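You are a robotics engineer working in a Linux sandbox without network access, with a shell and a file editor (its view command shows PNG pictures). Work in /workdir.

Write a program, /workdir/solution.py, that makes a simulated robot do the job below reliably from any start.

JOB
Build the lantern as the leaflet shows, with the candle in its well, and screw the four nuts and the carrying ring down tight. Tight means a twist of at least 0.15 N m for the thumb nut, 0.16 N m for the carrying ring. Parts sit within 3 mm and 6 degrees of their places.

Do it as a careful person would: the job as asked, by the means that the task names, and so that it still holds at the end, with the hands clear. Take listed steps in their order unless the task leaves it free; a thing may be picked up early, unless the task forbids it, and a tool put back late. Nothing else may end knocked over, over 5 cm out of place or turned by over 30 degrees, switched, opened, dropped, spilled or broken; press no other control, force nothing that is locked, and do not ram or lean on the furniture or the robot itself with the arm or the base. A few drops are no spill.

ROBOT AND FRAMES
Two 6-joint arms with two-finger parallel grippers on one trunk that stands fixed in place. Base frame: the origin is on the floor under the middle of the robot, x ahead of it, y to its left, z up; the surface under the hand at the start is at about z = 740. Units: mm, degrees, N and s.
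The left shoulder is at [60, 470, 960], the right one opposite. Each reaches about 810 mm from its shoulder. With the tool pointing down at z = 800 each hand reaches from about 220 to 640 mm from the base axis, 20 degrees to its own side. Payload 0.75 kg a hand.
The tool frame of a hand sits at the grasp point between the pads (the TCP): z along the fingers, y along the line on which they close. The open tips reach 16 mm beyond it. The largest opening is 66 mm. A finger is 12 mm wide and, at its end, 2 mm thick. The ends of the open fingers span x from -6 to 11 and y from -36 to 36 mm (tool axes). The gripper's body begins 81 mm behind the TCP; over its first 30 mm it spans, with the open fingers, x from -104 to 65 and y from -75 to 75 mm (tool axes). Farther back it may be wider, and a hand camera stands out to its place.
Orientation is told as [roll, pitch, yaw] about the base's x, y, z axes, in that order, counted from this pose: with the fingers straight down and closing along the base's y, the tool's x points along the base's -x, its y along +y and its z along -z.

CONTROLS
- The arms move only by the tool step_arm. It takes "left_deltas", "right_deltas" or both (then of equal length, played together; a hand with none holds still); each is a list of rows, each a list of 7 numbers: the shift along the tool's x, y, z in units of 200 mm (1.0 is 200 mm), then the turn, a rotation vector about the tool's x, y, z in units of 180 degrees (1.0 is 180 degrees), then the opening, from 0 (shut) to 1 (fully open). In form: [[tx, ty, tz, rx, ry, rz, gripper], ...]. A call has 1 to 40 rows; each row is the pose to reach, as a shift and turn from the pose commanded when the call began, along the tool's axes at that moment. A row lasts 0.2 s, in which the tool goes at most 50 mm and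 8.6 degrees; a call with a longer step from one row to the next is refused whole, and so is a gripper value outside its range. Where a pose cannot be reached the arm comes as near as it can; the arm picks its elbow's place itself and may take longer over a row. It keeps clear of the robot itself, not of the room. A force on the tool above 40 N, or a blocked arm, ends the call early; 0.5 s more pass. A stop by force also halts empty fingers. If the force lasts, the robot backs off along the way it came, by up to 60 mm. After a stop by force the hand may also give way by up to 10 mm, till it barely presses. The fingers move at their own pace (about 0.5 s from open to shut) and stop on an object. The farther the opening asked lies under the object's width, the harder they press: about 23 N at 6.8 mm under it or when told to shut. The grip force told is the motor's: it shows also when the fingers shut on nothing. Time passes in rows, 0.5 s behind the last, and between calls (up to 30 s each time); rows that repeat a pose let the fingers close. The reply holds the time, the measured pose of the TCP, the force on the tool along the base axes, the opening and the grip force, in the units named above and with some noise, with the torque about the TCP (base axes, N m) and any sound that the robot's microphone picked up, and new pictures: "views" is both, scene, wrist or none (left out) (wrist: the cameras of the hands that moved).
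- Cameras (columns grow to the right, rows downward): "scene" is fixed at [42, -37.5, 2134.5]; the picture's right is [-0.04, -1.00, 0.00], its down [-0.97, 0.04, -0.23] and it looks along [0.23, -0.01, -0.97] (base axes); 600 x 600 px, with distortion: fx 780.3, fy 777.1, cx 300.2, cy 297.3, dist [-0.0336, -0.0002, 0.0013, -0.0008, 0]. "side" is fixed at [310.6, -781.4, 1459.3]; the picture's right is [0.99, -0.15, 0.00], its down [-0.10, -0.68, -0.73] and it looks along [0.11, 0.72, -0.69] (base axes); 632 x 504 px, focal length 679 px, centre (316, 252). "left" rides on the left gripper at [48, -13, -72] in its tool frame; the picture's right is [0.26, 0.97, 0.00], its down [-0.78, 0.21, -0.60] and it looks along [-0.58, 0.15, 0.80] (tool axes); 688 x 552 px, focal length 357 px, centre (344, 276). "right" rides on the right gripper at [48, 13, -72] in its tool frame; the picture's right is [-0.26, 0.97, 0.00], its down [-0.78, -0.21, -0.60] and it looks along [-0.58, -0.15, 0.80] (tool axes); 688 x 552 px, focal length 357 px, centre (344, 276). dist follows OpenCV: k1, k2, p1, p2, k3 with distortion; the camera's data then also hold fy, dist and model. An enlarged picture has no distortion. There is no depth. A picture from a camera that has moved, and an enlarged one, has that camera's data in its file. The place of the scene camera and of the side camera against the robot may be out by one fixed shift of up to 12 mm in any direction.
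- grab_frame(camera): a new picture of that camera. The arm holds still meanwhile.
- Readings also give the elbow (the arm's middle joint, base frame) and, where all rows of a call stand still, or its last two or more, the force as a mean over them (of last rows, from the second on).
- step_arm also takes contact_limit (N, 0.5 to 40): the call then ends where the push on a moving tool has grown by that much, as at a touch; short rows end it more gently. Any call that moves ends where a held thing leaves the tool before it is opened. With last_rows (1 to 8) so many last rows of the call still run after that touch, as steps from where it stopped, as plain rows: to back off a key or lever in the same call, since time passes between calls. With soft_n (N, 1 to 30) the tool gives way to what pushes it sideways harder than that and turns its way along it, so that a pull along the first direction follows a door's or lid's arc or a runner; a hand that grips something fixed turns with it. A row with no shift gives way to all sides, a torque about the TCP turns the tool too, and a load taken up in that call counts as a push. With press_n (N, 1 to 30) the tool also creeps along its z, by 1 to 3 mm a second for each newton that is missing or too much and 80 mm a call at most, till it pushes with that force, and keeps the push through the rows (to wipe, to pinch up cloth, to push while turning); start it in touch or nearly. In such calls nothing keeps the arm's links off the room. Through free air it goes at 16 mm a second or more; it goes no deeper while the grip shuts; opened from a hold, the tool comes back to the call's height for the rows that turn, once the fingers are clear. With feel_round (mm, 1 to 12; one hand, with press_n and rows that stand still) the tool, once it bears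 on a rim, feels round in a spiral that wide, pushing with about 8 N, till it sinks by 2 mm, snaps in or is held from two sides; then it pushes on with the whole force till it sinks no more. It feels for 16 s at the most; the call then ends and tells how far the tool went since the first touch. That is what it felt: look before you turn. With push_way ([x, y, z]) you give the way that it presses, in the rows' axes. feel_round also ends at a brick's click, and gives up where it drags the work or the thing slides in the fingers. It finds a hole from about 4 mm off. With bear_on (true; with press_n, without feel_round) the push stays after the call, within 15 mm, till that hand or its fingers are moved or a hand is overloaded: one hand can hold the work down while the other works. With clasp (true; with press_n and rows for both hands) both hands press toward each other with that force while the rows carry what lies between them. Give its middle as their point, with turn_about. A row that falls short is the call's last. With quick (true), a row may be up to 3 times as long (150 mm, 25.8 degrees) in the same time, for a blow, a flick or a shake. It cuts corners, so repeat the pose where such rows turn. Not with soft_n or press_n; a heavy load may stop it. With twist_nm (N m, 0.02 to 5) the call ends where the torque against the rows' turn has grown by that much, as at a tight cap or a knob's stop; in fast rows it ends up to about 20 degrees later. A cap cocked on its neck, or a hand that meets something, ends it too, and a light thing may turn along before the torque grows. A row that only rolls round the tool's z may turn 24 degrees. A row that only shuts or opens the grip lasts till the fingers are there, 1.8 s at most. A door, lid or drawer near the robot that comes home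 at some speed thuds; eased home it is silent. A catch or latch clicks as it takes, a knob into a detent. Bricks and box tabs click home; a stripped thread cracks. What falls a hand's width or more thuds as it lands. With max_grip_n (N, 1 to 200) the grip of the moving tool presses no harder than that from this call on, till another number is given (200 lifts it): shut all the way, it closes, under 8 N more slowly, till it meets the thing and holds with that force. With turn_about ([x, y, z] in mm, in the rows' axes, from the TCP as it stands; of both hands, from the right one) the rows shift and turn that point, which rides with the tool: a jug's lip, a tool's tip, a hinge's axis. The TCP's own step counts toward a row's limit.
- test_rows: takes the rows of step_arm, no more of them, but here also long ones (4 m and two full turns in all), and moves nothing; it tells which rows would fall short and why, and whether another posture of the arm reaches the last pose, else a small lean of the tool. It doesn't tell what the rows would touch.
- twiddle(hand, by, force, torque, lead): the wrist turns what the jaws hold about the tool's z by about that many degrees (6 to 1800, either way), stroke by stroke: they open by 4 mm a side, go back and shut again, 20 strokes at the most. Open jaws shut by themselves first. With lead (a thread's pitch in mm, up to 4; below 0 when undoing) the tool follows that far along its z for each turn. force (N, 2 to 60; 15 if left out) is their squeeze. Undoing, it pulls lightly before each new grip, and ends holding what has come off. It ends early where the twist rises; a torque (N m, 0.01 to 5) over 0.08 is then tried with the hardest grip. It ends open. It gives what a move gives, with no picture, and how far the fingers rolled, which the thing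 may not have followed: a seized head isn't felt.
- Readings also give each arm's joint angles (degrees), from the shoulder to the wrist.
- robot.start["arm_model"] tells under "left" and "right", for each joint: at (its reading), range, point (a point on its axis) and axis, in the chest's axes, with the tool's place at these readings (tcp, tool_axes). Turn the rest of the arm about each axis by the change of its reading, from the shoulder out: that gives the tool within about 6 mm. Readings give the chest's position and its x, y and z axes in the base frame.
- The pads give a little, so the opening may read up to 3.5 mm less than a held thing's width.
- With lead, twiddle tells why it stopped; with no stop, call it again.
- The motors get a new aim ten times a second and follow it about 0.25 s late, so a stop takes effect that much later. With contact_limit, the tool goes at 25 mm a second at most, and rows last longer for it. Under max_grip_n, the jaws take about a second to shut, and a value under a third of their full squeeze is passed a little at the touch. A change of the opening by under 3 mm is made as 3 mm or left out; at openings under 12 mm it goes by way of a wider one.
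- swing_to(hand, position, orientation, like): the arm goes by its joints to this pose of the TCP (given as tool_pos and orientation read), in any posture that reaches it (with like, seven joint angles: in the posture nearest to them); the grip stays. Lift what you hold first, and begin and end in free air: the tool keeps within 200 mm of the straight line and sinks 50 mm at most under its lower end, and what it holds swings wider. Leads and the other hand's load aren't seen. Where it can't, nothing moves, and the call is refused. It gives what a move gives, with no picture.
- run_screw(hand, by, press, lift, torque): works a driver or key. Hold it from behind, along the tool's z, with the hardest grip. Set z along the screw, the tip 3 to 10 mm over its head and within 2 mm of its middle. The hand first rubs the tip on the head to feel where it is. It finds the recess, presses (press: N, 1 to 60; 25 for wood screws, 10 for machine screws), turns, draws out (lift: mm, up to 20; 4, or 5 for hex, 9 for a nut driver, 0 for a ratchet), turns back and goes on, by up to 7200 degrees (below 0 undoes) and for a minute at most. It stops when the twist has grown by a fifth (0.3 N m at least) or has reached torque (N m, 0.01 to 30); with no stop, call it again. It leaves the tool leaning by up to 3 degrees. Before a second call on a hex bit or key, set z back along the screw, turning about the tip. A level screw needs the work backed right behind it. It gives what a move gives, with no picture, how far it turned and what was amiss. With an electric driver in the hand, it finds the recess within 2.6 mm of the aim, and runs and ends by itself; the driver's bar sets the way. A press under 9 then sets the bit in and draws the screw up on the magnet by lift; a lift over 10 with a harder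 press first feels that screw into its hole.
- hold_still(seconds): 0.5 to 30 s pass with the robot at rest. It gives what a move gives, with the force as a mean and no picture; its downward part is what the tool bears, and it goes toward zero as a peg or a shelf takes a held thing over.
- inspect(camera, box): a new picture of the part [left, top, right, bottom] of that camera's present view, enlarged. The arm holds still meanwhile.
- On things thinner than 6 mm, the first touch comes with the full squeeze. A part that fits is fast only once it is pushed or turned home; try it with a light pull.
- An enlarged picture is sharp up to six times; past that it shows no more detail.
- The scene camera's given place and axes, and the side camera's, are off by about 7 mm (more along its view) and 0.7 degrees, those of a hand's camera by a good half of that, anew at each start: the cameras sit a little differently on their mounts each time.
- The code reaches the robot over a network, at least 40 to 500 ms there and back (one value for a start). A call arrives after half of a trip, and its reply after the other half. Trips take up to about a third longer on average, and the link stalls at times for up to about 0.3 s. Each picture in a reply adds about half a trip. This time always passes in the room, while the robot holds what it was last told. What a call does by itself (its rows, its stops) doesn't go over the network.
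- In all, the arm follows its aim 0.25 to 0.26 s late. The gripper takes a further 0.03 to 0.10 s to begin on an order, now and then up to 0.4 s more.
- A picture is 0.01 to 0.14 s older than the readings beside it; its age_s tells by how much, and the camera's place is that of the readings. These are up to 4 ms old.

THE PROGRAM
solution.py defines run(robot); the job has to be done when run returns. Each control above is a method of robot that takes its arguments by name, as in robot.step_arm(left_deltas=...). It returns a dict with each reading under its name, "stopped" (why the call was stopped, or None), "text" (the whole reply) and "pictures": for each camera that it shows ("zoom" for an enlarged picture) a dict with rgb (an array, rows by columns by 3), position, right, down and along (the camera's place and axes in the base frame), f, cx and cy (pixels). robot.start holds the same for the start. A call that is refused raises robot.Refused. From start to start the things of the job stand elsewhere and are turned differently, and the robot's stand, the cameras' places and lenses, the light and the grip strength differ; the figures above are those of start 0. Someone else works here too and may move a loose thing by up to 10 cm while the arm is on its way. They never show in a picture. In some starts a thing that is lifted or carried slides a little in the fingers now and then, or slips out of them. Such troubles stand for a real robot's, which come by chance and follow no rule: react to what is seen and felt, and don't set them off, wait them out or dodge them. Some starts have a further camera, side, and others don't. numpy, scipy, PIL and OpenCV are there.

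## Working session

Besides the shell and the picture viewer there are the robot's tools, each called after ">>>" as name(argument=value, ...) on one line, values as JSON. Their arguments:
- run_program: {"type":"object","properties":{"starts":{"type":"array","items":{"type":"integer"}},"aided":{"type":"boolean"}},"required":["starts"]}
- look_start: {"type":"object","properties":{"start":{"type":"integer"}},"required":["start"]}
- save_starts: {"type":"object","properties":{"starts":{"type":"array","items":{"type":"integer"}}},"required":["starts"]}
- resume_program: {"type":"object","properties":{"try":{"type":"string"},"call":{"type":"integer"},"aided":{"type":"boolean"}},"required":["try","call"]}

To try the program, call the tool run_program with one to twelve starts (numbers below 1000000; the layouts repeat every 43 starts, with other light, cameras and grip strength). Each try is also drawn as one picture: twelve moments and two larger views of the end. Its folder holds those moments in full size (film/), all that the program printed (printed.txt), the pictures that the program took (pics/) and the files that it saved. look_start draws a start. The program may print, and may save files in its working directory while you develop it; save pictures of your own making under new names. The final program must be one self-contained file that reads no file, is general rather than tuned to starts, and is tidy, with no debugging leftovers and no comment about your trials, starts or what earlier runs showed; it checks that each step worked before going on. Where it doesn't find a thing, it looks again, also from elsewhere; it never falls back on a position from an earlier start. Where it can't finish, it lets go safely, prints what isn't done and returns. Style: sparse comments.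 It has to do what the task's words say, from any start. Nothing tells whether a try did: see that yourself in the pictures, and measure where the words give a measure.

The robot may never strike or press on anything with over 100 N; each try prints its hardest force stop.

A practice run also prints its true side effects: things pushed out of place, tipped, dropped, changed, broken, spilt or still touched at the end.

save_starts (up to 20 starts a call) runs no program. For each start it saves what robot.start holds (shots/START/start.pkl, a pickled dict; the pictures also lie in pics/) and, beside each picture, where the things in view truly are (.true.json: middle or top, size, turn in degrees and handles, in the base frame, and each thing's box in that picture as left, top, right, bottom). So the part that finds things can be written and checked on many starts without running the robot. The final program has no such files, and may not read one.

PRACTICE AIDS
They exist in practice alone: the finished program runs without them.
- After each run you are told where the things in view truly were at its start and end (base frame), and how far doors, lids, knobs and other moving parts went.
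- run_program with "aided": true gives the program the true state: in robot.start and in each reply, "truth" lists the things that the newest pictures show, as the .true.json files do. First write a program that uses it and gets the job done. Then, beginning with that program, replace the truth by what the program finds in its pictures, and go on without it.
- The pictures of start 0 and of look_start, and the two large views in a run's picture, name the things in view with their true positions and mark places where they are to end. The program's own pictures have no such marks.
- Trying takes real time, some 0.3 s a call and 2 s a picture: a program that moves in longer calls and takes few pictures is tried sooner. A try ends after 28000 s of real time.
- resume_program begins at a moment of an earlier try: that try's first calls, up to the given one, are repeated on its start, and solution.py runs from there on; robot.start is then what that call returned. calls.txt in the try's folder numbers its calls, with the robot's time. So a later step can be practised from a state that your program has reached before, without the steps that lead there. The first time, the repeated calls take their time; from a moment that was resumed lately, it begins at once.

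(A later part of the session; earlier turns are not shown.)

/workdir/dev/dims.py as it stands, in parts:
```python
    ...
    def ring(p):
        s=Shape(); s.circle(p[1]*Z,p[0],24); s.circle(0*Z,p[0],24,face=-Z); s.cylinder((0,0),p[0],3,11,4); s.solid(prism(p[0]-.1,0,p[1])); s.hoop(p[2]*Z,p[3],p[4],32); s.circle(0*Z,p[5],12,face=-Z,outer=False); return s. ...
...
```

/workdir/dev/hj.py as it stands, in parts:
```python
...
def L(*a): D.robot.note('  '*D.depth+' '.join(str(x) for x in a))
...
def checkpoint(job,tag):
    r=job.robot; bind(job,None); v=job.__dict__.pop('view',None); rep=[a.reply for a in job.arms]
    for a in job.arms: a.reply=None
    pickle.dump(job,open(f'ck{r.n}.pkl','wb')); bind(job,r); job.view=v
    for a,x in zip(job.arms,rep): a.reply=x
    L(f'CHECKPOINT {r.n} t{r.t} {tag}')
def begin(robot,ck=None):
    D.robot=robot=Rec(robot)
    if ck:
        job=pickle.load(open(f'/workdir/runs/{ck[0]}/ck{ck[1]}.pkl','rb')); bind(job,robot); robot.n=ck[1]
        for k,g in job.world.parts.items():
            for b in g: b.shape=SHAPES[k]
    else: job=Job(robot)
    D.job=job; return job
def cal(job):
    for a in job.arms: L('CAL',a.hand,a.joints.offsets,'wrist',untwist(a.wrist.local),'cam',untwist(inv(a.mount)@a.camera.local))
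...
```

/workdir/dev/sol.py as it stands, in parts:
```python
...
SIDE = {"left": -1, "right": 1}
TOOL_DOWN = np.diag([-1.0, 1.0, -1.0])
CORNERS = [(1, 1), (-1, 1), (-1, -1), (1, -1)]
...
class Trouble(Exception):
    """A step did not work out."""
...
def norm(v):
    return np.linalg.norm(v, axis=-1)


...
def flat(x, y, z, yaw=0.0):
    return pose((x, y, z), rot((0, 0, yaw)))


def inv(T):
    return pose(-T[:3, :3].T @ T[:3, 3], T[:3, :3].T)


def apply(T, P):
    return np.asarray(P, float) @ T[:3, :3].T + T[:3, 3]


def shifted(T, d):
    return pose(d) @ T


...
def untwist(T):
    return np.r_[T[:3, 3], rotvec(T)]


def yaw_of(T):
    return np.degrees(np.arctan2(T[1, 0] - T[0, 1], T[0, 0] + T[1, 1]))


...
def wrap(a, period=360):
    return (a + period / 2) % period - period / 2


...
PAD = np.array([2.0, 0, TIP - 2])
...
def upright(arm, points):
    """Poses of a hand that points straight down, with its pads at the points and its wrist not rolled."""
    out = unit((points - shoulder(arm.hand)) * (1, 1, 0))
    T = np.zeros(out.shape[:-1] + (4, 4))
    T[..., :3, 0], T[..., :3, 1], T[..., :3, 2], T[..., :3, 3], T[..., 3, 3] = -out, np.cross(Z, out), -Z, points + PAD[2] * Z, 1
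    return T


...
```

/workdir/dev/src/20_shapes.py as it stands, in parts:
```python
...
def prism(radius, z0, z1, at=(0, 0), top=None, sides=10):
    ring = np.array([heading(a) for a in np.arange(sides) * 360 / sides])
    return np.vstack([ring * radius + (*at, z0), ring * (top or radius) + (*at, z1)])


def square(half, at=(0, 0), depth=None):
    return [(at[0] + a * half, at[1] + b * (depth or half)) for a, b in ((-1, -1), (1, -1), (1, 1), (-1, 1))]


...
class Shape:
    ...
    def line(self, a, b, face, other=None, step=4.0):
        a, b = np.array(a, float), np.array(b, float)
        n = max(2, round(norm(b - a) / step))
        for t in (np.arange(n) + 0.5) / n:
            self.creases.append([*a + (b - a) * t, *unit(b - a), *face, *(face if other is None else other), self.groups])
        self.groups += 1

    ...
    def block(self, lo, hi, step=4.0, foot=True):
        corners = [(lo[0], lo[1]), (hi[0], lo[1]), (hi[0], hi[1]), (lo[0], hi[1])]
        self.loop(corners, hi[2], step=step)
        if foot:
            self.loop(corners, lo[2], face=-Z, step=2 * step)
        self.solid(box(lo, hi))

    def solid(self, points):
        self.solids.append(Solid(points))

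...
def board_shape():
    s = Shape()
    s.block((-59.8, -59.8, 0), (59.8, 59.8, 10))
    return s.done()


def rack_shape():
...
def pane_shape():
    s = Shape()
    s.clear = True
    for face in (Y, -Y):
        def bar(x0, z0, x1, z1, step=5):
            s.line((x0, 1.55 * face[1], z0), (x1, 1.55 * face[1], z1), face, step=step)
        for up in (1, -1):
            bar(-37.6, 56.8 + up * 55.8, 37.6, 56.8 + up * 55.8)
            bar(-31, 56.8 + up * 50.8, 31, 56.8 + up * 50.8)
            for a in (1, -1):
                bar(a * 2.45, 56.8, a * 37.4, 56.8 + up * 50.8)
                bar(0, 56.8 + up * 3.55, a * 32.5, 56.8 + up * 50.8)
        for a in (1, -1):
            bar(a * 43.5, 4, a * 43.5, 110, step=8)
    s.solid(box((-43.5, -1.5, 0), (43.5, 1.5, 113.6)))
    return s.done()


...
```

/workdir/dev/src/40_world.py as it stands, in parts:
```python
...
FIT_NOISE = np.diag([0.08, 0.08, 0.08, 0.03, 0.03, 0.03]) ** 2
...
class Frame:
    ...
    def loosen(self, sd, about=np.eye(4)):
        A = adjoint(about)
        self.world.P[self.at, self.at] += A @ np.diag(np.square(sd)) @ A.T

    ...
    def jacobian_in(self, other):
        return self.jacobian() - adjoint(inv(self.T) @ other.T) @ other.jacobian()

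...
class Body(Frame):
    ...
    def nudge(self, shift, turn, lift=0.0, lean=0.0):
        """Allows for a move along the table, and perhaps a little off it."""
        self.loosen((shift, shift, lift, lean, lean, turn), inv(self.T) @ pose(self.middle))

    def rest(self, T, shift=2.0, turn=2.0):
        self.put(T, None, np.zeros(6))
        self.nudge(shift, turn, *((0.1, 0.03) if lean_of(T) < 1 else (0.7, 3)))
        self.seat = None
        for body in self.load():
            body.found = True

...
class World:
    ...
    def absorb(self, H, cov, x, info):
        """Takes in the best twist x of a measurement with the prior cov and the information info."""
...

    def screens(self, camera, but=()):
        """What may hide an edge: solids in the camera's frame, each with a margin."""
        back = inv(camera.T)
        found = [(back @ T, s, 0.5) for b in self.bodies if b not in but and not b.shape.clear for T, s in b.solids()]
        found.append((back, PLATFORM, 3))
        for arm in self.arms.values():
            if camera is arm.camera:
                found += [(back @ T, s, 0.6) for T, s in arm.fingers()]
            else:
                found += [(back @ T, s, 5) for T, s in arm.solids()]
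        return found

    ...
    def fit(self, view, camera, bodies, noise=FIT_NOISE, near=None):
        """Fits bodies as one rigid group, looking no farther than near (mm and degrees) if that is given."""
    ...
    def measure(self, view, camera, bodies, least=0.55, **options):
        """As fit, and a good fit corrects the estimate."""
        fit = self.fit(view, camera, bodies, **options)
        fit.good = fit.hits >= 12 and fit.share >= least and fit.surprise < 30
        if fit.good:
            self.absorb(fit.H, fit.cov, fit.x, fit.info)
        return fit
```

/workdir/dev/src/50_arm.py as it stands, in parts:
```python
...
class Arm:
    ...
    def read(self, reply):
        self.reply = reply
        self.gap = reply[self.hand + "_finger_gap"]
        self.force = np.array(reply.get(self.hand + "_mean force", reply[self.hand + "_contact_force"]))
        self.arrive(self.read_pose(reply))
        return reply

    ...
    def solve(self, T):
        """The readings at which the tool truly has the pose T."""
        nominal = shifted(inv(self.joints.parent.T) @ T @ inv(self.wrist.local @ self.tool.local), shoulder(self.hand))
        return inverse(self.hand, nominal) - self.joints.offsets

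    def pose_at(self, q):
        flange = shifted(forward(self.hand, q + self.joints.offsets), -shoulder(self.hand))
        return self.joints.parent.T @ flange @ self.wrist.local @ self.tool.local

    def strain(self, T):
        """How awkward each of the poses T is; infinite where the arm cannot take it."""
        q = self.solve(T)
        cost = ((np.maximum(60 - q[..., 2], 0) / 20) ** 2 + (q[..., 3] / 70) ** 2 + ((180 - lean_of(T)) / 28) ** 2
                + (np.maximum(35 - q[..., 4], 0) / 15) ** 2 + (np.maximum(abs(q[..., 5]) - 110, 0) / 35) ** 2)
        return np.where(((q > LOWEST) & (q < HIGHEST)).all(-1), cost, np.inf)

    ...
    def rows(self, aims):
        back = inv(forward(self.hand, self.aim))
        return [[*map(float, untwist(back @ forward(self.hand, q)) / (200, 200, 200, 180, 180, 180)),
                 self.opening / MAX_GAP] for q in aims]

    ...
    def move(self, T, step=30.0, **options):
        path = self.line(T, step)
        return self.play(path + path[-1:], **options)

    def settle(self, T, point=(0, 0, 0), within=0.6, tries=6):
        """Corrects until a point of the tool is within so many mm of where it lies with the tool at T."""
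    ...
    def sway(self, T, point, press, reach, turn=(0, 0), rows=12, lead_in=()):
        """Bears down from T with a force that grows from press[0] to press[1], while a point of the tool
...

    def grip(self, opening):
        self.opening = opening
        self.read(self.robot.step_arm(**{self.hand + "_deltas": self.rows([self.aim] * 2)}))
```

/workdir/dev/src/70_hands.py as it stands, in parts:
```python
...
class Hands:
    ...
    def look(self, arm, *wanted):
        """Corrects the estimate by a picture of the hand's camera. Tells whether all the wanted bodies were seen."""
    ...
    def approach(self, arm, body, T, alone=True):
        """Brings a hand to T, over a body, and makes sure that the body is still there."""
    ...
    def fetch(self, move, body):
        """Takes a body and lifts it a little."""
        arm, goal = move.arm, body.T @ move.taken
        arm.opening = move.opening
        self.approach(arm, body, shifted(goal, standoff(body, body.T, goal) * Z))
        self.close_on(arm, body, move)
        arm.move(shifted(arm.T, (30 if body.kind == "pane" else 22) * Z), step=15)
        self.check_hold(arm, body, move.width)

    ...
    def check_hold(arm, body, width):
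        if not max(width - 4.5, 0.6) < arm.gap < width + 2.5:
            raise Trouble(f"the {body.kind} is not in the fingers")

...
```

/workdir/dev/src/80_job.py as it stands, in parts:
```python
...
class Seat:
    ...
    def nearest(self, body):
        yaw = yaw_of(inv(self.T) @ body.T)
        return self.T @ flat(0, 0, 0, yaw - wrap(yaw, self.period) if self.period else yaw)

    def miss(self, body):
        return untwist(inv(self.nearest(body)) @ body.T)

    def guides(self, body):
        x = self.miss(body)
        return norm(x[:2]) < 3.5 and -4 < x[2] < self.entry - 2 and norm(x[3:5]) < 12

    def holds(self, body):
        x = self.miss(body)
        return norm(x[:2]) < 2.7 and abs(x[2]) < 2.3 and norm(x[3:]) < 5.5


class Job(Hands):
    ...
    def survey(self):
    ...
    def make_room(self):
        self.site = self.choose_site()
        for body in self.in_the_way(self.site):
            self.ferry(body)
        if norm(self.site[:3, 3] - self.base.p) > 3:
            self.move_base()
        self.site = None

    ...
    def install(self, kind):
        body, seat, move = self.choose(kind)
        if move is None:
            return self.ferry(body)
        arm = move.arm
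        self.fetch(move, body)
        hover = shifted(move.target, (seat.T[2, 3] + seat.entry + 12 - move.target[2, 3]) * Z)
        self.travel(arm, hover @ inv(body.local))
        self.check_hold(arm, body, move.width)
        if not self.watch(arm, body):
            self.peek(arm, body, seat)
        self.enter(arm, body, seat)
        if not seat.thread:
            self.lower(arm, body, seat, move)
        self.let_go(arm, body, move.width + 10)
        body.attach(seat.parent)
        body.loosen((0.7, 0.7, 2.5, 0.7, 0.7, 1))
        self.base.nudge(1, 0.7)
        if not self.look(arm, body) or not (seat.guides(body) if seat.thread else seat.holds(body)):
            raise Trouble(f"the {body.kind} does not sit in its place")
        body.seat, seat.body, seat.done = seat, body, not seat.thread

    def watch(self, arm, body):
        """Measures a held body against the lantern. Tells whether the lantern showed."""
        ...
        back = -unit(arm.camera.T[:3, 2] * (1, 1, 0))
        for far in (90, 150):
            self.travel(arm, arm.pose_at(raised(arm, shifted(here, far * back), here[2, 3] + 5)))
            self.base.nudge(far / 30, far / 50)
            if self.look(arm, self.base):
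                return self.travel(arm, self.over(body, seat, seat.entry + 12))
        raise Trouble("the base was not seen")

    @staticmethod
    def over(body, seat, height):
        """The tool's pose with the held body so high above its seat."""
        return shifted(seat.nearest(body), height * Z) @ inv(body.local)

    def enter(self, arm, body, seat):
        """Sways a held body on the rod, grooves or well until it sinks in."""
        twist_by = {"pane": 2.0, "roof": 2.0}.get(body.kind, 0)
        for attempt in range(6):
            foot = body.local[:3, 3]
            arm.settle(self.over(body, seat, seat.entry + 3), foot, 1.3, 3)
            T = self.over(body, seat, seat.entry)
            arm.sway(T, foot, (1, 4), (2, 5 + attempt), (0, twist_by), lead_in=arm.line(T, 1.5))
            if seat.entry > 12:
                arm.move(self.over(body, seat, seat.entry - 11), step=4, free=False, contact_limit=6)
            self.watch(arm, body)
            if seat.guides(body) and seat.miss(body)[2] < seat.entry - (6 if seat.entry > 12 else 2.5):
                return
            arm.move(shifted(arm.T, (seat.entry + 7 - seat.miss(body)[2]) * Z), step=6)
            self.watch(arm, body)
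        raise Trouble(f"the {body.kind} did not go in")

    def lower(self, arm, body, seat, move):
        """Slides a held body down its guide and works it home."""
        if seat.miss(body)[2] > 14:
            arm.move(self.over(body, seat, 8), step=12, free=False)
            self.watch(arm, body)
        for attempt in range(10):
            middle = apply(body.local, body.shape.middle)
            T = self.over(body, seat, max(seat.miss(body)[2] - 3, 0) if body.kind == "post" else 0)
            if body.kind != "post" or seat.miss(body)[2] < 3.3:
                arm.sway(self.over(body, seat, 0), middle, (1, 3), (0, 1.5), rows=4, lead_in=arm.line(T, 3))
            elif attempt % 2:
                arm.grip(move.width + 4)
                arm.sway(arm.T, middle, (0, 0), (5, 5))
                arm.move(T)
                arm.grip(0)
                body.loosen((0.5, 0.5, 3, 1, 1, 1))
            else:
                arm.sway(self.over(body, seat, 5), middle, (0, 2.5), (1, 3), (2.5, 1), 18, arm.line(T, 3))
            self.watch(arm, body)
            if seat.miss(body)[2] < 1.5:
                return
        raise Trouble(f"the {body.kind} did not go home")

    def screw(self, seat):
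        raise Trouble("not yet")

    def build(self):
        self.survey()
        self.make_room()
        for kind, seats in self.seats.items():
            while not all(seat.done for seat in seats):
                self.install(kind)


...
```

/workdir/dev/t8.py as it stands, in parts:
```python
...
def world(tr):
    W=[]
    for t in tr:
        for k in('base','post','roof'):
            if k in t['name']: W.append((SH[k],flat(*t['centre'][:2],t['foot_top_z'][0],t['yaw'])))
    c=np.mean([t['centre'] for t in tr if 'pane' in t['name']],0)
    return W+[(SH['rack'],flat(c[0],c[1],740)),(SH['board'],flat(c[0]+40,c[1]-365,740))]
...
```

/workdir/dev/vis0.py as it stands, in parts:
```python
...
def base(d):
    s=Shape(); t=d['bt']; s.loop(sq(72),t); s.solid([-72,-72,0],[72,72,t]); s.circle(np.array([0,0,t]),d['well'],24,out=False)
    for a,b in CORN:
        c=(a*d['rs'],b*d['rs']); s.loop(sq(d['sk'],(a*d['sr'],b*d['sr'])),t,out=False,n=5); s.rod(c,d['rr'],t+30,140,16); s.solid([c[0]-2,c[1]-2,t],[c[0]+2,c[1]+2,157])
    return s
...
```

View /workdir/view/m.png

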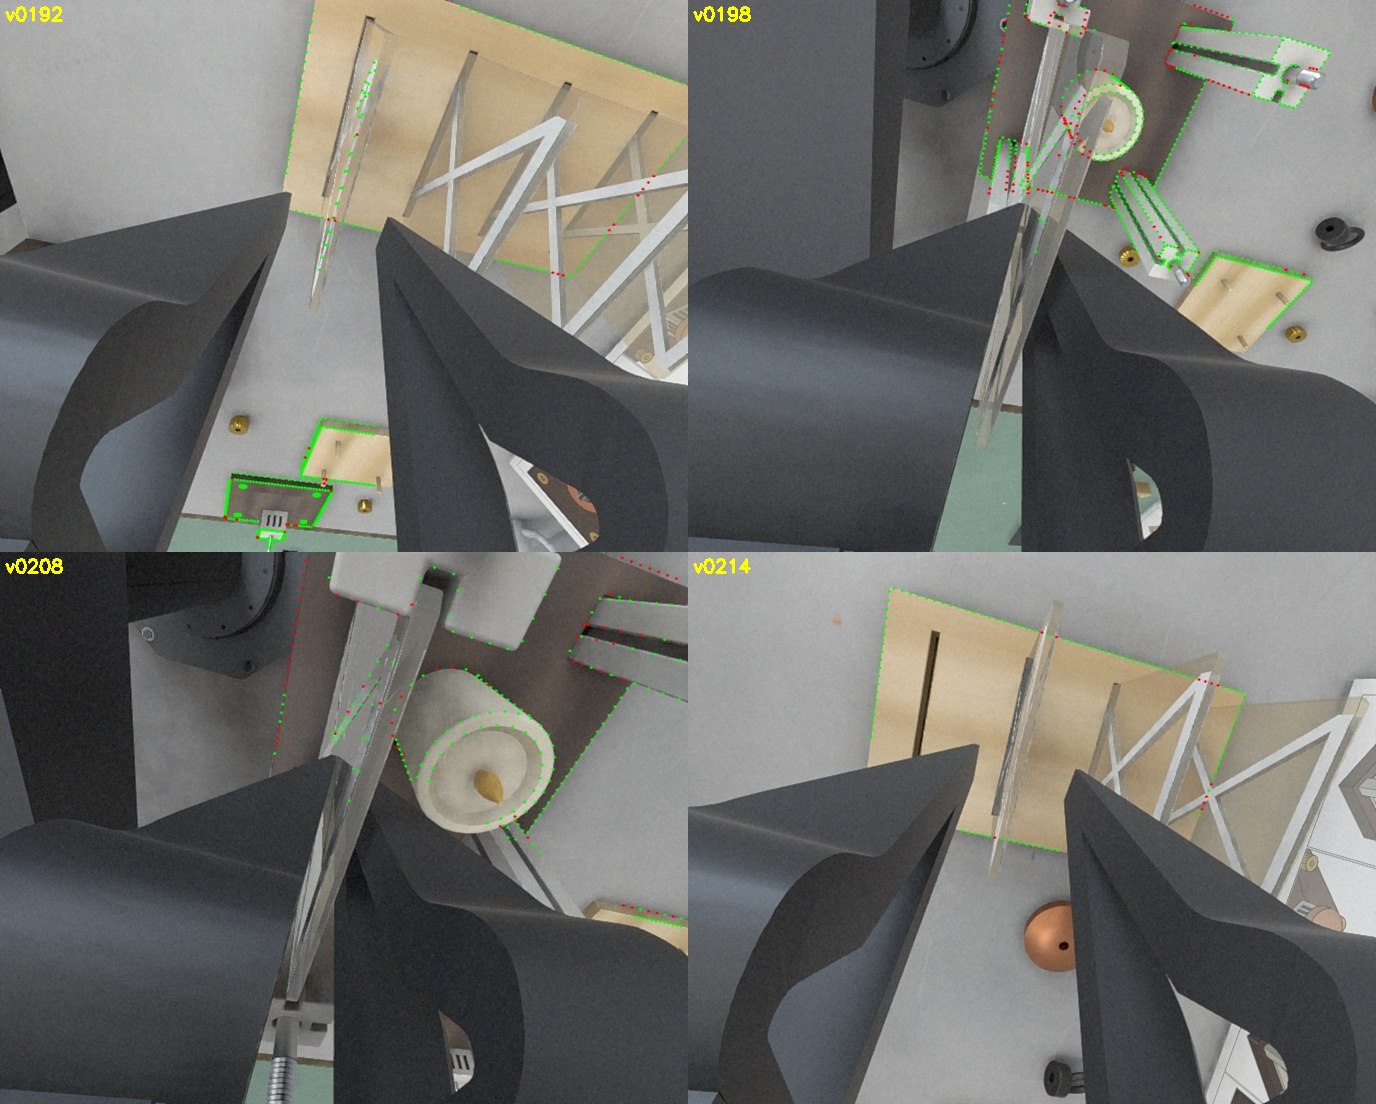

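```bash
cd /workdir; python3 - <<'EOF'
p='dev/src/20_shapes.py'; s=open(p).read()
s=s.replace('''            bar(-37.6, 56.8 + up * 55.8, 37.6, 56.8 + up * 55.8)
''','''            bar(-37.6, 56.8 + up * 55.8, 37.6, 56.8 + up * 55.8)
''')
s=s.replace('''        for a in (1, -1):
            bar(a * 43.5, 4, a * 43.5, 110, step=8)
''','''        s.line((-43.5, 1.5 * face[1], 113.6), (43.5, 1.5 * face[1], 113.6), Z)
        for a in (1, -1):
            s.line((a * 43.5, 1.5 * face[1], 4), (a * 43.5, 1.5 * face[1], 113), face, a * X, step=8)
    for a in (1, -1):
        s.line((a * 43.5, -1, 113.6), (a * 43.5, 1, 113.6), Z, step=0.5)
''')
s=s.replace('''    s.block((-59.8, -59.8, 0), (59.8, 59.8, 10))
''','''    s.block((-59.8, -59.8, 0), (59.8, 59.8, 10))
    for a, b in CORNERS:
        s.solid(prism(2.5, 10, 36, (35 * a, 35 * b), sides=4))
''')
open(p,'w').write(s)

p='dev/src/40_world.py'; s=open(p).read()
s=s.replace('''    def screens(self''','''    def assume(self, body, T, sd):
        """Takes in that a body lies within sd of the pose T, which rides with its parent."""
        H = body.jacobian_in(body.parent)
        cov, info = H @ self.P @ H.T + FIT_NOISE, np.diag(1 / np.square(sd))
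        self.absorb(H, cov, np.linalg.solve(info + np.linalg.inv(cov), info @ untwist(inv(body.T) @ T)), info)

    def screens(self''')
s=s.replace("fit.good = fit.hits >= 12 and fit.share >= least and fit.surprise < 30","fit.good = fit.hits >= 12 and fit.share >= least and fit.surprise < (80 if fit.hits > 10 + 0.7 * fit.count else 30)")
s=s.replace("else (0.7, 3)))","else (0.7, 6)))")
open(p,'w').write(s)

p='dev/src/70_hands.py'; s=open(p).read()
s=s.replace('''(30 if body.kind == "pane" else 22) * Z''','''(34 if body.kind in ("pane", "post") else 22) * Z''')
open(p,'w').write(s)

p='dev/src/80_job.py'; s=open(p).read()
s=s.replace('''        body.loosen((0.7, 0.7, 2.5, 0.7, 0.7, 1))
        self.base.nudge(1, 0.7)
        if not self.look(arm, body) or not (seat.guides(body) if seat.thread else seat.holds(body)):
            raise Trouble(f"the {body.kind} does not sit in its place")
''','''        body.loosen((0.7, 0.7, 1.5, 0.7, 0.7, 1))
        self.base.nudge(1, 0.7)
        if not self.look(arm, body) or not (seat.guides(body) if seat.thread else seat.holds(body)):
            raise Trouble(f"the {body.kind} does not sit in its place")
        self.world.assume(body, seat.nearest(body), (0.5, 0.5, 20 if seat.thread else 0.05, 0.2, 0.2, 2))
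''')
s=s.replace("return norm(x[:2]) < 2.7 and abs(x[2]) < 2.3 and norm(x[3:]) < 5.5","return norm(x[:2]) < 2.9 and abs(x[2]) < 2.7 and norm(x[3:]) < 5.5")
a=s.index("    def enter("); b=s.index("    def lower(")
s=s[:a]+'''    def enter(self, arm, body, seat):
        """Sways a held body on the rod, grooves or well until it sinks in."""
        twist_by, ease = {"pane": 2.0, "roof": 2.0}.get(body.kind, 0), 0
        for attempt in range(12):
            foot = body.local[:3, 3]
            arm.settle(self.over(body, seat, seat.entry + 4), foot, 1.3, 3)
            T = self.over(body, seat, seat.entry + ease)
            arm.sway(T, foot, (0.5, 3.5), (2, min(5 + attempt, 9)), (0, twist_by), lead_in=arm.line(T, 2))
            bearing = arm.force[2]
            if seat.entry > 12 and bearing < 5:
                arm.move(self.over(body, seat, seat.entry - 10), step=4, free=False, contact_limit=6)
            self.watch(arm, body)
            if seat.guides(body) and seat.miss(body)[2] < seat.entry - (5 if seat.entry > 12 else 2.5):
                return
            ease += np.clip((5 - bearing) / -3, -1, 1.5)
            for _ in range(3):
                if seat.miss(body)[2] < seat.entry + 7:
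                    arm.move(shifted(arm.T, (seat.entry + 14 - seat.miss(body)[2]) * Z), step=6)
            self.watch(arm, body)
        raise Trouble(f"the {body.kind} did not go in")

'''+s[b:]
a=s.index("    def screw("); b=s.index("    def build(")
s=s[:a]+'''    @staticmethod
    def stroke_start(arm, seat, height=0.0):
        """The tool's pose with the wrist wound back and its axis on that of a nut or the ring."""
        body, way = seat.body, SIDE[arm.hand]
        at = apply(seat.T, (0, 0, seat.miss(body)[2] + height + (5.5 if body.kind == "ring" else 7)))
        q = arm.solve(upright(arm, at) @ arm.wrist.local @ arm.tool.local)
        q[5] = -158 * way
        if body.kind == "ring":
            askew = wrap(yaw_of(arm.pose_at(q) @ TOOL_DOWN) - yaw_of(body.T) - 68, 180) + 68
            q[5] += way * np.clip(askew, 0, 136)
        return arm.pose_at(q)

    def screw(self, seat):
        body = seat.body
        arm = min(self.arms, key=lambda arm: arm.strain(upright(arm, body.p + 20 * Z)))
        width, opening, span = (24, 50, 180) if body.kind == "ring" else (20.5, 31, 316)
        arm.opening = opening
        self.approach(arm, body, self.stroke_start(arm, seat, 55 if body.kind == "ring" else 26))
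        arm.move(self.stroke_start(arm, seat, 4), step=12)
        for stroke in range(14):
            arm.settle(self.stroke_start(arm, seat), PAD, 1.2, 4)
            arm.grip(0)
            self.check_hold(arm, body, width)
            start = arm.q[5]
            stopped = arm.roll(span, 12, twist_nm=0.15)
            by = abs(arm.q[5] - start)
            body.local = body.local @ flat(0, 0, -by / 360, -by)
            body.loosen((0.2, 0.2, 0.5, 0.3, 0.3, 4))
            if stopped:
                for _ in range(4):
                    arm.roll(4, 1)
            arm.grip(opening)
            arm.roll(-abs(arm.q[5] - start), 23.5)
            self.base.nudge(1.5, 1)
            self.look(arm, body)
            if stopped:
                break
        arm.move(shifted(arm.T, 55 * Z), step=15)
        seat.done = True

'''+s[b:]
open(p,'w').write(s)

p='dev/src/50_arm.py'; s=open(p).read()
s=s.replace('''    def grip(self, opening):''','''    def roll(self, angle, step, **options):
        """Turns the wrist alone; a positive angle tightens."""
        ends = np.linspace(0, angle * SIDE[self.hand], int(abs(angle) / step) + 2)[1:]
        aims = self.aim + np.outer(np.r_[ends, ends[-1]], np.arange(6) == 5)
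        reply = self.read(self.robot.step_arm(**{self.hand + "_deltas": self.rows(aims)}, **options))
        self.aim[5] = self.q[5] if reply["stopped"] else aims[-1, 5]
        return reply["stopped"]

    def grip(self, opening):''')
open(p,'w').write(s)
p='dev/hj.py'; s=open(p).read()
s+='''
def finish(job,kinds=None):
    """dev driver: go on with the build, checkpointing after each part"""
    try:
        if not job.calibrated: job.survey(); cal(job); checkpoint(job,'survey')
        if not getattr(job,'roomy',0):
            for _ in range(4):
                try: job.make_room(); break
                except Moved: pass
            job.roomy=1; checkpoint(job,'room')
        for kind in kinds or job.seats:
            while not all(s.done for s in job.seats[kind]):
                on=[s for s in job.seats[kind] if s.body is not None and not s.done]
                try: job.screw(on[0]) if on else job.install(kind)
                except Moved: continue
                checkpoint(job,kind)
        print('DONE')
    except Trouble as e: pass
    except Exception as e: L(traceback.format_exc()); print(repr(e))
    cal(job)
'''
open(p,'w').write(s)
EOF
bash dev/build.sh
cat > solution.py <<'EOF'
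import sys; sys.path.insert(0,'/workdir/dev')
from hj import *
def run(robot):
    finish(begin(robot))
EOF
python3 dev/dry.py 1; ls runs/022_start15/pics | head -5
```

```text
1: f-ring B310,-1,75 c4 10s
000_left.json
000_left.png
000_right.json
000_right.png
000_scene.json
```

>>> run_program(starts=[0,15,27], aided=true)

```text
start 0: the program ran to its end; ended at 511 s after 310 calls; force stops 0; side effects: ln post2 is still touched; ln pane2 is still touched; ln base is still touched; picture: runs/023_start0/film.png
truly, at the start (base frame, mm): lantern base middle [433.0, -37.0, 819.0], turned 172.0 degrees; grooved corner post middle [460.0, -180.0, 810.0], turned -90.0 degrees; lantern pane middle [380.0, 150.0, 803.0], turned -90.0 degrees; grooved corner post middle [530.0, -180.0, 810.0], turned 0.0 degrees; lantern pane middle [430.0, 150.0, 803.0], turned -90.0 degrees; grooved corner post middle [460.0, -250.0, 810.0], turned 0.0 degrees; lantern pane middle [480.0, 150.0, 803.0], turned -90.0 degrees; grooved corner post middle [530.0, -250.0, 810.0], turned 90.0 degrees; lantern pane middle [530.0, 150.0, 803.0], turned -90.0 degrees; flameless pillar candle middle [271.0, 254.0, 778.0], turned -132.0 degrees; lantern roof middle [497.0, -363.0, 774.0], turned 167.0 degrees; copper cowl middle [418.0, 289.0, 748.0], turned 6.0 degrees; thumb nut middle [316.0, -59.0, 746.0], turned 127.0 degrees; thumb nut middle [268.0, -346.0, 746.0], turned -88.0 degrees; thumb nut middle [237.0, 107.0, 746.0], turned 133.0 degrees; thumb nut middle [270.0, -98.0, 746.0], turned 33.0 degrees
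truly, at the end (base frame, mm): lantern base middle [293.0, -22.0, 819.0], turned -173.0 degrees; grooved corner post middle [238.0, 21.0, 819.0], turned -83.0 degrees; lantern pane middle [244.0, -29.0, 821.0], turned -83.0 degrees; grooved corner post middle [250.0, -78.0, 819.0], turned 6.0 degrees; lantern pane middle [286.0, -93.0, 876.0], turned -170.0 degrees; grooved corner post middle [349.0, -66.0, 819.0], turned 97.0 degrees; lantern pane middle [480.0, 150.0, 803.0], turned -90.0 degrees; grooved corner post middle [337.0, 33.0, 819.0], turned -172.0 degrees; lantern pane middle [530.0, 150.0, 803.0], turned -90.0 degrees; flameless pillar candle middle [293.0, -22.0, 797.0], turned -138.0 degrees; lantern roof middle [497.0, -363.0, 774.0], turned 167.0 degrees; copper cowl middle [418.0, 289.0, 748.0], turned 6.0 degrees; thumb nut middle [313.0, -257.0, 746.0], turned 98.0 degrees; thumb nut middle [268.0, -346.0, 746.0], turned -88.0 degrees; thumb nut middle [237.0, 107.0, 746.0], turned 133.0 degrees; thumb nut middle [349.0, -282.0, 746.0], turned 3.0 degrees
#207 t360 trouble in refind: the candle is not where it was
#310 t510 trouble in lower: the pane was not seen in the hand

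start 15: the program ran to its end; ended at 642 s after 374 calls; force stops 0; side effects: none; picture: runs/023_start15/film.png
truly, at the start (base frame, mm): lantern base middle [389.0, 38.0, 819.0], turned 133.0 degrees; grooved corner post middle [510.0, -130.0, 810.0], turned -90.0 degrees; lantern pane middle [430.0, 200.0, 803.0], turned -90.0 degrees; grooved corner post middle [580.0, -130.0, 810.0], turned 0.0 degrees; lantern pane middle [480.0, 200.0, 803.0], turned -90.0 degrees; grooved corner post middle [510.0, -200.0, 810.0], turned 0.0 degrees; lantern pane middle [530.0, 200.0, 803.0], turned -90.0 degrees; grooved corner post middle [580.0, -200.0, 810.0], turned 90.0 degrees; lantern pane middle [580.0, 200.0, 803.0], turned -90.0 degrees; flameless pillar candle middle [521.0, 311.0, 778.0], turned -135.0 degrees; lantern roof middle [469.0, -329.0, 774.0], turned -89.0 degrees; copper cowl middle [546.0, 74.0, 748.0], turned 78.0 degrees; thumb nut middle [275.0, -289.0, 746.0], turned 137.0 degrees; thumb nut middle [400.0, -130.0, 746.0], turned 158.0 degrees; thumb nut middle [592.0, -299.0, 746.0], turned -55.0 degrees; thumb nut middle [648.0, -180.0, 746.0], turned -85.0 degrees
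truly, at the end (base frame, mm): lantern base middle [311.0, 25.0, 819.0], turned 90.0 degrees; grooved corner post middle [260.0, 74.0, 819.0], turned -88.0 degrees; lantern pane middle [261.0, 24.0, 821.0], turned -90.0 degrees; grooved corner post middle [261.0, -25.0, 819.0], turned 1.0 degrees; lantern pane middle [311.0, -25.0, 821.0], turned 180.0 degrees; grooved corner post middle [361.0, 75.0, 819.0], turned -179.0 degrees; lantern pane middle [361.0, 25.0, 821.0], turned -90.0 degrees; grooved corner post middle [361.0, -25.0, 819.0], turned 91.0 degrees; lantern pane middle [311.0, 75.0, 821.0], turned -180.0 degrees; flameless pillar candle middle [310.0, 25.0, 797.0], turned -180.0 degrees; lantern roof middle [469.0, -329.0, 774.0], turned -89.0 degrees; copper cowl middle [546.0, 74.0, 748.0], turned 78.0 degrees; thumb nut middle [275.0, -289.0, 746.0], turned 137.0 degrees; thumb nut middle [400.0, -130.0, 746.0], turned 158.0 degrees; thumb nut middle [592.0, -299.0, 746.0], turned -55.0 degrees; thumb nut middle [648.0, -180.0, 746.0], turned -85.0 degrees
#374 t642 trouble in install: the pane does not sit in its place

start 27: the program ran to its end; ended at 500 s after 341 calls; force stops 0; side effects: ln pane4 is still touched; picture: runs/023_start27/film.png
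truly, at the start (base frame, mm): lantern base middle [318.0, -13.0, 819.0], turned 54.0 degrees; grooved corner post middle [460.0, -80.0, 810.0], turned -90.0 degrees; lantern pane middle [380.0, 250.0, 803.0], turned -90.0 degrees; grooved corner post middle [530.0, -80.0, 810.0], turned 0.0 degrees; lantern pane middle [430.0, 250.0, 803.0], turned -90.0 degrees; grooved corner post middle [460.0, -150.0, 810.0], turned 0.0 degrees; lantern pane middle [480.0, 250.0, 803.0], turned -90.0 degrees; grooved corner post middle [530.0, -150.0, 810.0], turned 90.0 degrees; lantern pane middle [530.0, 250.0, 803.0], turned -90.0 degrees; flameless pillar candle middle [270.0, 154.0, 778.0], turned 36.0 degrees; lantern roof middle [530.0, -285.0, 774.0], turned 91.0 degrees; copper cowl middle [265.0, 305.0, 748.0], turned -145.0 degrees; thumb nut middle [388.0, -187.0, 746.0], turned -110.0 degrees; thumb nut middle [259.0, -171.0, 746.0], turned -33.0 degrees; thumb nut middle [474.0, -21.0, 746.0], turned 163.0 degrees; thumb nut middle [406.0, -254.0, 746.0], turned -31.0 degrees
truly, at the end (base frame, mm): lantern base middle [328.0, -13.0, 819.0], turned 48.0 degrees; grooved corner post middle [324.0, 58.0, 819.0], turned -131.0 degrees; lantern pane middle [361.0, 25.0, 821.0], turned -42.0 degrees; grooved corner post middle [257.0, -16.0, 819.0], turned -41.0 degrees; lantern pane middle [295.0, -50.0, 821.0], turned -42.0 degrees; grooved corner post middle [331.0, -83.0, 819.0], turned 46.0 degrees; lantern pane middle [290.0, 21.0, 821.0], turned -132.0 degrees; grooved corner post middle [398.0, -10.0, 819.0], turned 138.0 degrees; lantern pane middle [358.0, -19.0, 960.0], turned -138.0 degrees; flameless pillar candle middle [328.0, -11.0, 797.0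], turned 25.0 degrees; lantern roof middle [530.0, -285.0, 774.0], turned 91.0 degrees; copper cowl middle [265.0, 305.0, 748.0], turned -145.0 degrees; thumb nut middle [388.0, -187.0, 746.0], turned -110.0 degrees; thumb nut middle [259.0, -171.0, 746.0], turned -33.0 degrees; thumb nut middle [474.0, -21.0, 746.0], turned 163.0 degrees; thumb nut middle [406.0, -254.0, 746.0], turned -31.0 degrees
#341 t500 trouble in enter: the pane did not go in
```

```bash
cd /workdir; f(){ grep -v '^[0-9]* > \(let\|lower\|enter\|inst\)\|CHECKP\|CAL' | sed -E 's/LOOK //; s/(board|rack|roof):[0-9.]+\/[0-9]+ //g; s/! stopped.*/!stop/'; }; dev/lg 023_start0 255 | f; echo; dev/lg 023_start15 345 | f; echo; dev/lg 023_start27 245 290 | f
```

```text
259 !stop
259 base+:0.83/540 pane:0.85/61 | miss [-0.4,-1.3,111.2,0.1,-0.1,-0.1] true [278,-76,933] z876.0 y179 t0
261 base+:0.83/496 pane:0.85/60 | miss [1.3,0.7,128.9,-0.3,0.7,0.3] true [281,-74,951] z894.0 y180 t1
267 base+:0.87/517 pane:0.88/56 | miss [1.3,-3.6,111.9,-1.1,0.3,0] true [281,-78,935] z877.0 y180 t3
269 base+:0.87/500 pane:0.82/60 | miss [3.8,-4.9,133.2,-1.8,0.4,-0.2] true [283,-78,956] z898.0 y180 t3
274 base+:0.87/578 pane:0.60/91(s26) | miss [-8.6,3.5,115.9,3,-0.4,-1.2] true [281,-76,943] z875.0 y-180 t17
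276 base+:0.80/436 pane:0.62/85 | miss [3.6,11.6,124,4,0.2,0.3] true [294,-69,950] z883.0 y-179 t17
282 base+:0.86/571 pane:0.79/71 | miss [-2.7,-5.6,108.6,-1.9,-0.8,-0.8] true [286,-81,935] z868.0 y-179 t18
284 base+:0.90/591 pane:0.70/73 | miss [-2.9,-8.9,135.6,-2.7,-2.2,-1.4] true [284,-83,962] z895.0 y-179 t18
290 base+:0.86/557 pane:0.72/61 | miss [-3.1,-2.8,103.2,-1,1.5,-1.3] true [289,-79,930] z863.0 y-180 t17
292 base+:0.86/556 pane:0.67/61 | miss [-4.5,-2.2,130.7,-0.5,1.8,-1.2] true [289,-78,957] z890.0 y-179 t17
298 base+:0.79/529 pane:0.51/84 | miss [0.3,5.9,103.1,2.7,-0.3,0] true [293,-74,930] z862.0 y-178 t20
300 base+:0.84/516 pane:0.67/72 | miss [-2.1,5.9,129.7,2.1,0.8,-0.4] true [292,-73,957] z889.0 y-178 t20
306 base+:0.86/563 pane:0.70/66 | miss [-0.2,-2.5,103.9,-0.4,-1.5,-0.3] true [291,-80,931] z863.0 y-178 t22
308 base+:0.22/295! pane:0.40/58! | at [249.1,-91.1,845.3] y-3 true [285,-93,877] z816.0 y-170 t70
308 base+:0.22/285! pane:0.35/63! | at [249.1,-91.2,845.2] y-3 true [286,-93,876] z816.0 y-170 t70
308 TROUBLE the pane was not seen in the hand

346 base+:0.81/326 pane:0.82/40 | miss [1.9,1.3,-0.2,0.4,-0.6,-0.4] true [361,26,821] z764.0 y-90 t0
346 PLAN pane left cost 1.8 tilt 12/12 camz 0.21 spot [0,0,92] to [311,79,764]
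348 pane:0.88/52 | at [580.1,204.5,802.7] y90 true [580,200,803] z746.0 y-90 t0
354 base+:0.79/491 pane:0.84/45 | miss [-1.6,0.3,125.6,0.7,2.4,0.9] true [312,74,947] z890.0 y-180 t0
358 !stop
358 base+:0.79/452 pane:0.76/45 | miss [1.4,-3.2,112.2,-0.5,-0.9,-0.3] true [311,72,934] z874.0 y179 t3
360 base+:0.76/491 pane:0.79/47 | miss [-0.5,-0,130.7,0.1,0,-0.1] true [311,75,951] z892.0 y179 t3
365 base+:0.74/421 pane:0.83/48 | miss [-2.7,-0,100.4,0.3,0.5,0.2] true [309,75,921] z862.0 y179 t3
367 base+:0.74/214 pane:0.73/44 | miss [0.7,0.4,5.1,-0.2,0.2,0] true [310,75,825] z768.0 y-180 t1
369 base+:0.72/212 pane:0.85/40 | miss [7.7,-0.6,0.8,-0.1,-2.3,-0.3] true [311,75,821] z764.0 y-180 t0
373 base+:0.81/321 pane:0.90/60 | miss [7.4,-1.2,0.7,-0.8,-3,-0.4] true [311,75,821] z764.0 y-180 t0
373 TROUBLE the pane does not sit in its place

250 !stop
250 base+:0.81/366(s14) pane:0.87/71 | miss [1.1,0.5,113.6,0.3,-1.1,-0.3] true [358,-42,935] z876.0 y-127 t3
253 base+:0.77/367(s58) board:0.57/135!(s33) roof:0.40/50! pane:0.96/69 | miss [5.2,9.9,127.9,0.7,-2.2,-0.4] true [352,-35,949] z889.0 y-127 t4
259 !stop
259 base+:0.79/412(s26) roof:0.29/59! pane:0.85/80 | miss [-3.5,-12.3,111.1,-1.6,2.5,0.4] true [364,-51,933] z873.0 y-126 t5
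261 base+:0.64/405!(s32) board:0.36/135! roof:0.42/76! pane:0.77/82 | miss [-5.4,-11.4,137.4,-2.6,3.5,0.5] true [359,-46,956] z896.0 y-126 t5
267 !stop
267 base+:0.73/420(s18) pane:0.85/73 | miss [3.4,-2.8,107.7,-0.1,0.4,0.2] true [360,-43,929] z870.0 y-126 t3
270 base+:0.59/448(s27) roof:0.19/26! pane:0.78/83 | miss [2.8,6.3,123.5,1,1.6,-0.4] true [355,-36,949] z890.0 y-127 t2
274 base+:0.69/376!(s30) pane:0.93/69 | miss [3.6,-0.6,111,0.2,-2,-0.1] true [360,-42,934] z875.0 y-126 t3
276 base+:0.38/380!(s16) board:0.24/135! roof:0.08/26! pane:0.84/73 | miss [4.4,5.8,126.3,0.4,-1.9,0.2] true [358,-42,968] z910.0 y-126 t4
282 !stop
282 base+:0.80/334(s19) roof:0.52/27! pane:0.53/55 | miss [-4.4,5.9,105,2.3,-0.8,0.3] true [359,-37,929] z861.0 y-126 t20
285 base+:0.33/346! board:0.10/135! roof:0.19/58! pane:0.77/60(s20) | miss [-1.2,10,144.1,0.2,-1.6,2.7] true [348,-25,952] z884.0 y-127 t21
```

```bash
cd /workdir; ls dev dev/src runs | head -100; wc -l dev/src/*
```

```text
dev:
__pycache__
ba.pkl
ba2.pkl
ba3.pkl
build.sh
cal.pkl
col.pkl
dims.py
dry.py
dryall.sh
h.py
hj.py
lg
lib0.py
mont.py
plot.py
sol.py
src
t1.py
t10.py
t11.py
t12.py
t13.py
t14.py
t2.py
t20.py
t21.py
t22.py
t23.py
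t24.py
t25.py
t3.py
t4.py
t5.py
t6.py
t7.py
t8.py
t9.py
tab.py
vis0.py

dev/src:
10_geom.py
20_shapes.py
30_view.py
40_world.py
45_find.py
50_arm.py
60_plan.py
70_hands.py
80_job.py

runs:
004_start0
005_start0
006_start0
007_start0
008_start1
008_start2
008_start4
008_start5
009_start0
010_start0
010_start1
011_start0
012_start0
013_start0
014_start0
015_start0
016_start0
017_start0
018_start0
019_start0
020_start0
021_start0
022_start0
022_start1
022_start15
023_start0
023_start15
023_start27
  144 dev/src/10_geom.py
  279 dev/src/20_shapes.py
  157 dev/src/30_view.py
  216 dev/src/40_world.py
  164 dev/src/45_find.py
  211 dev/src/50_arm.py
  207 dev/src/60_plan.py
  198 dev/src/70_hands.py
  374 dev/src/80_job.py
 1950 total
```

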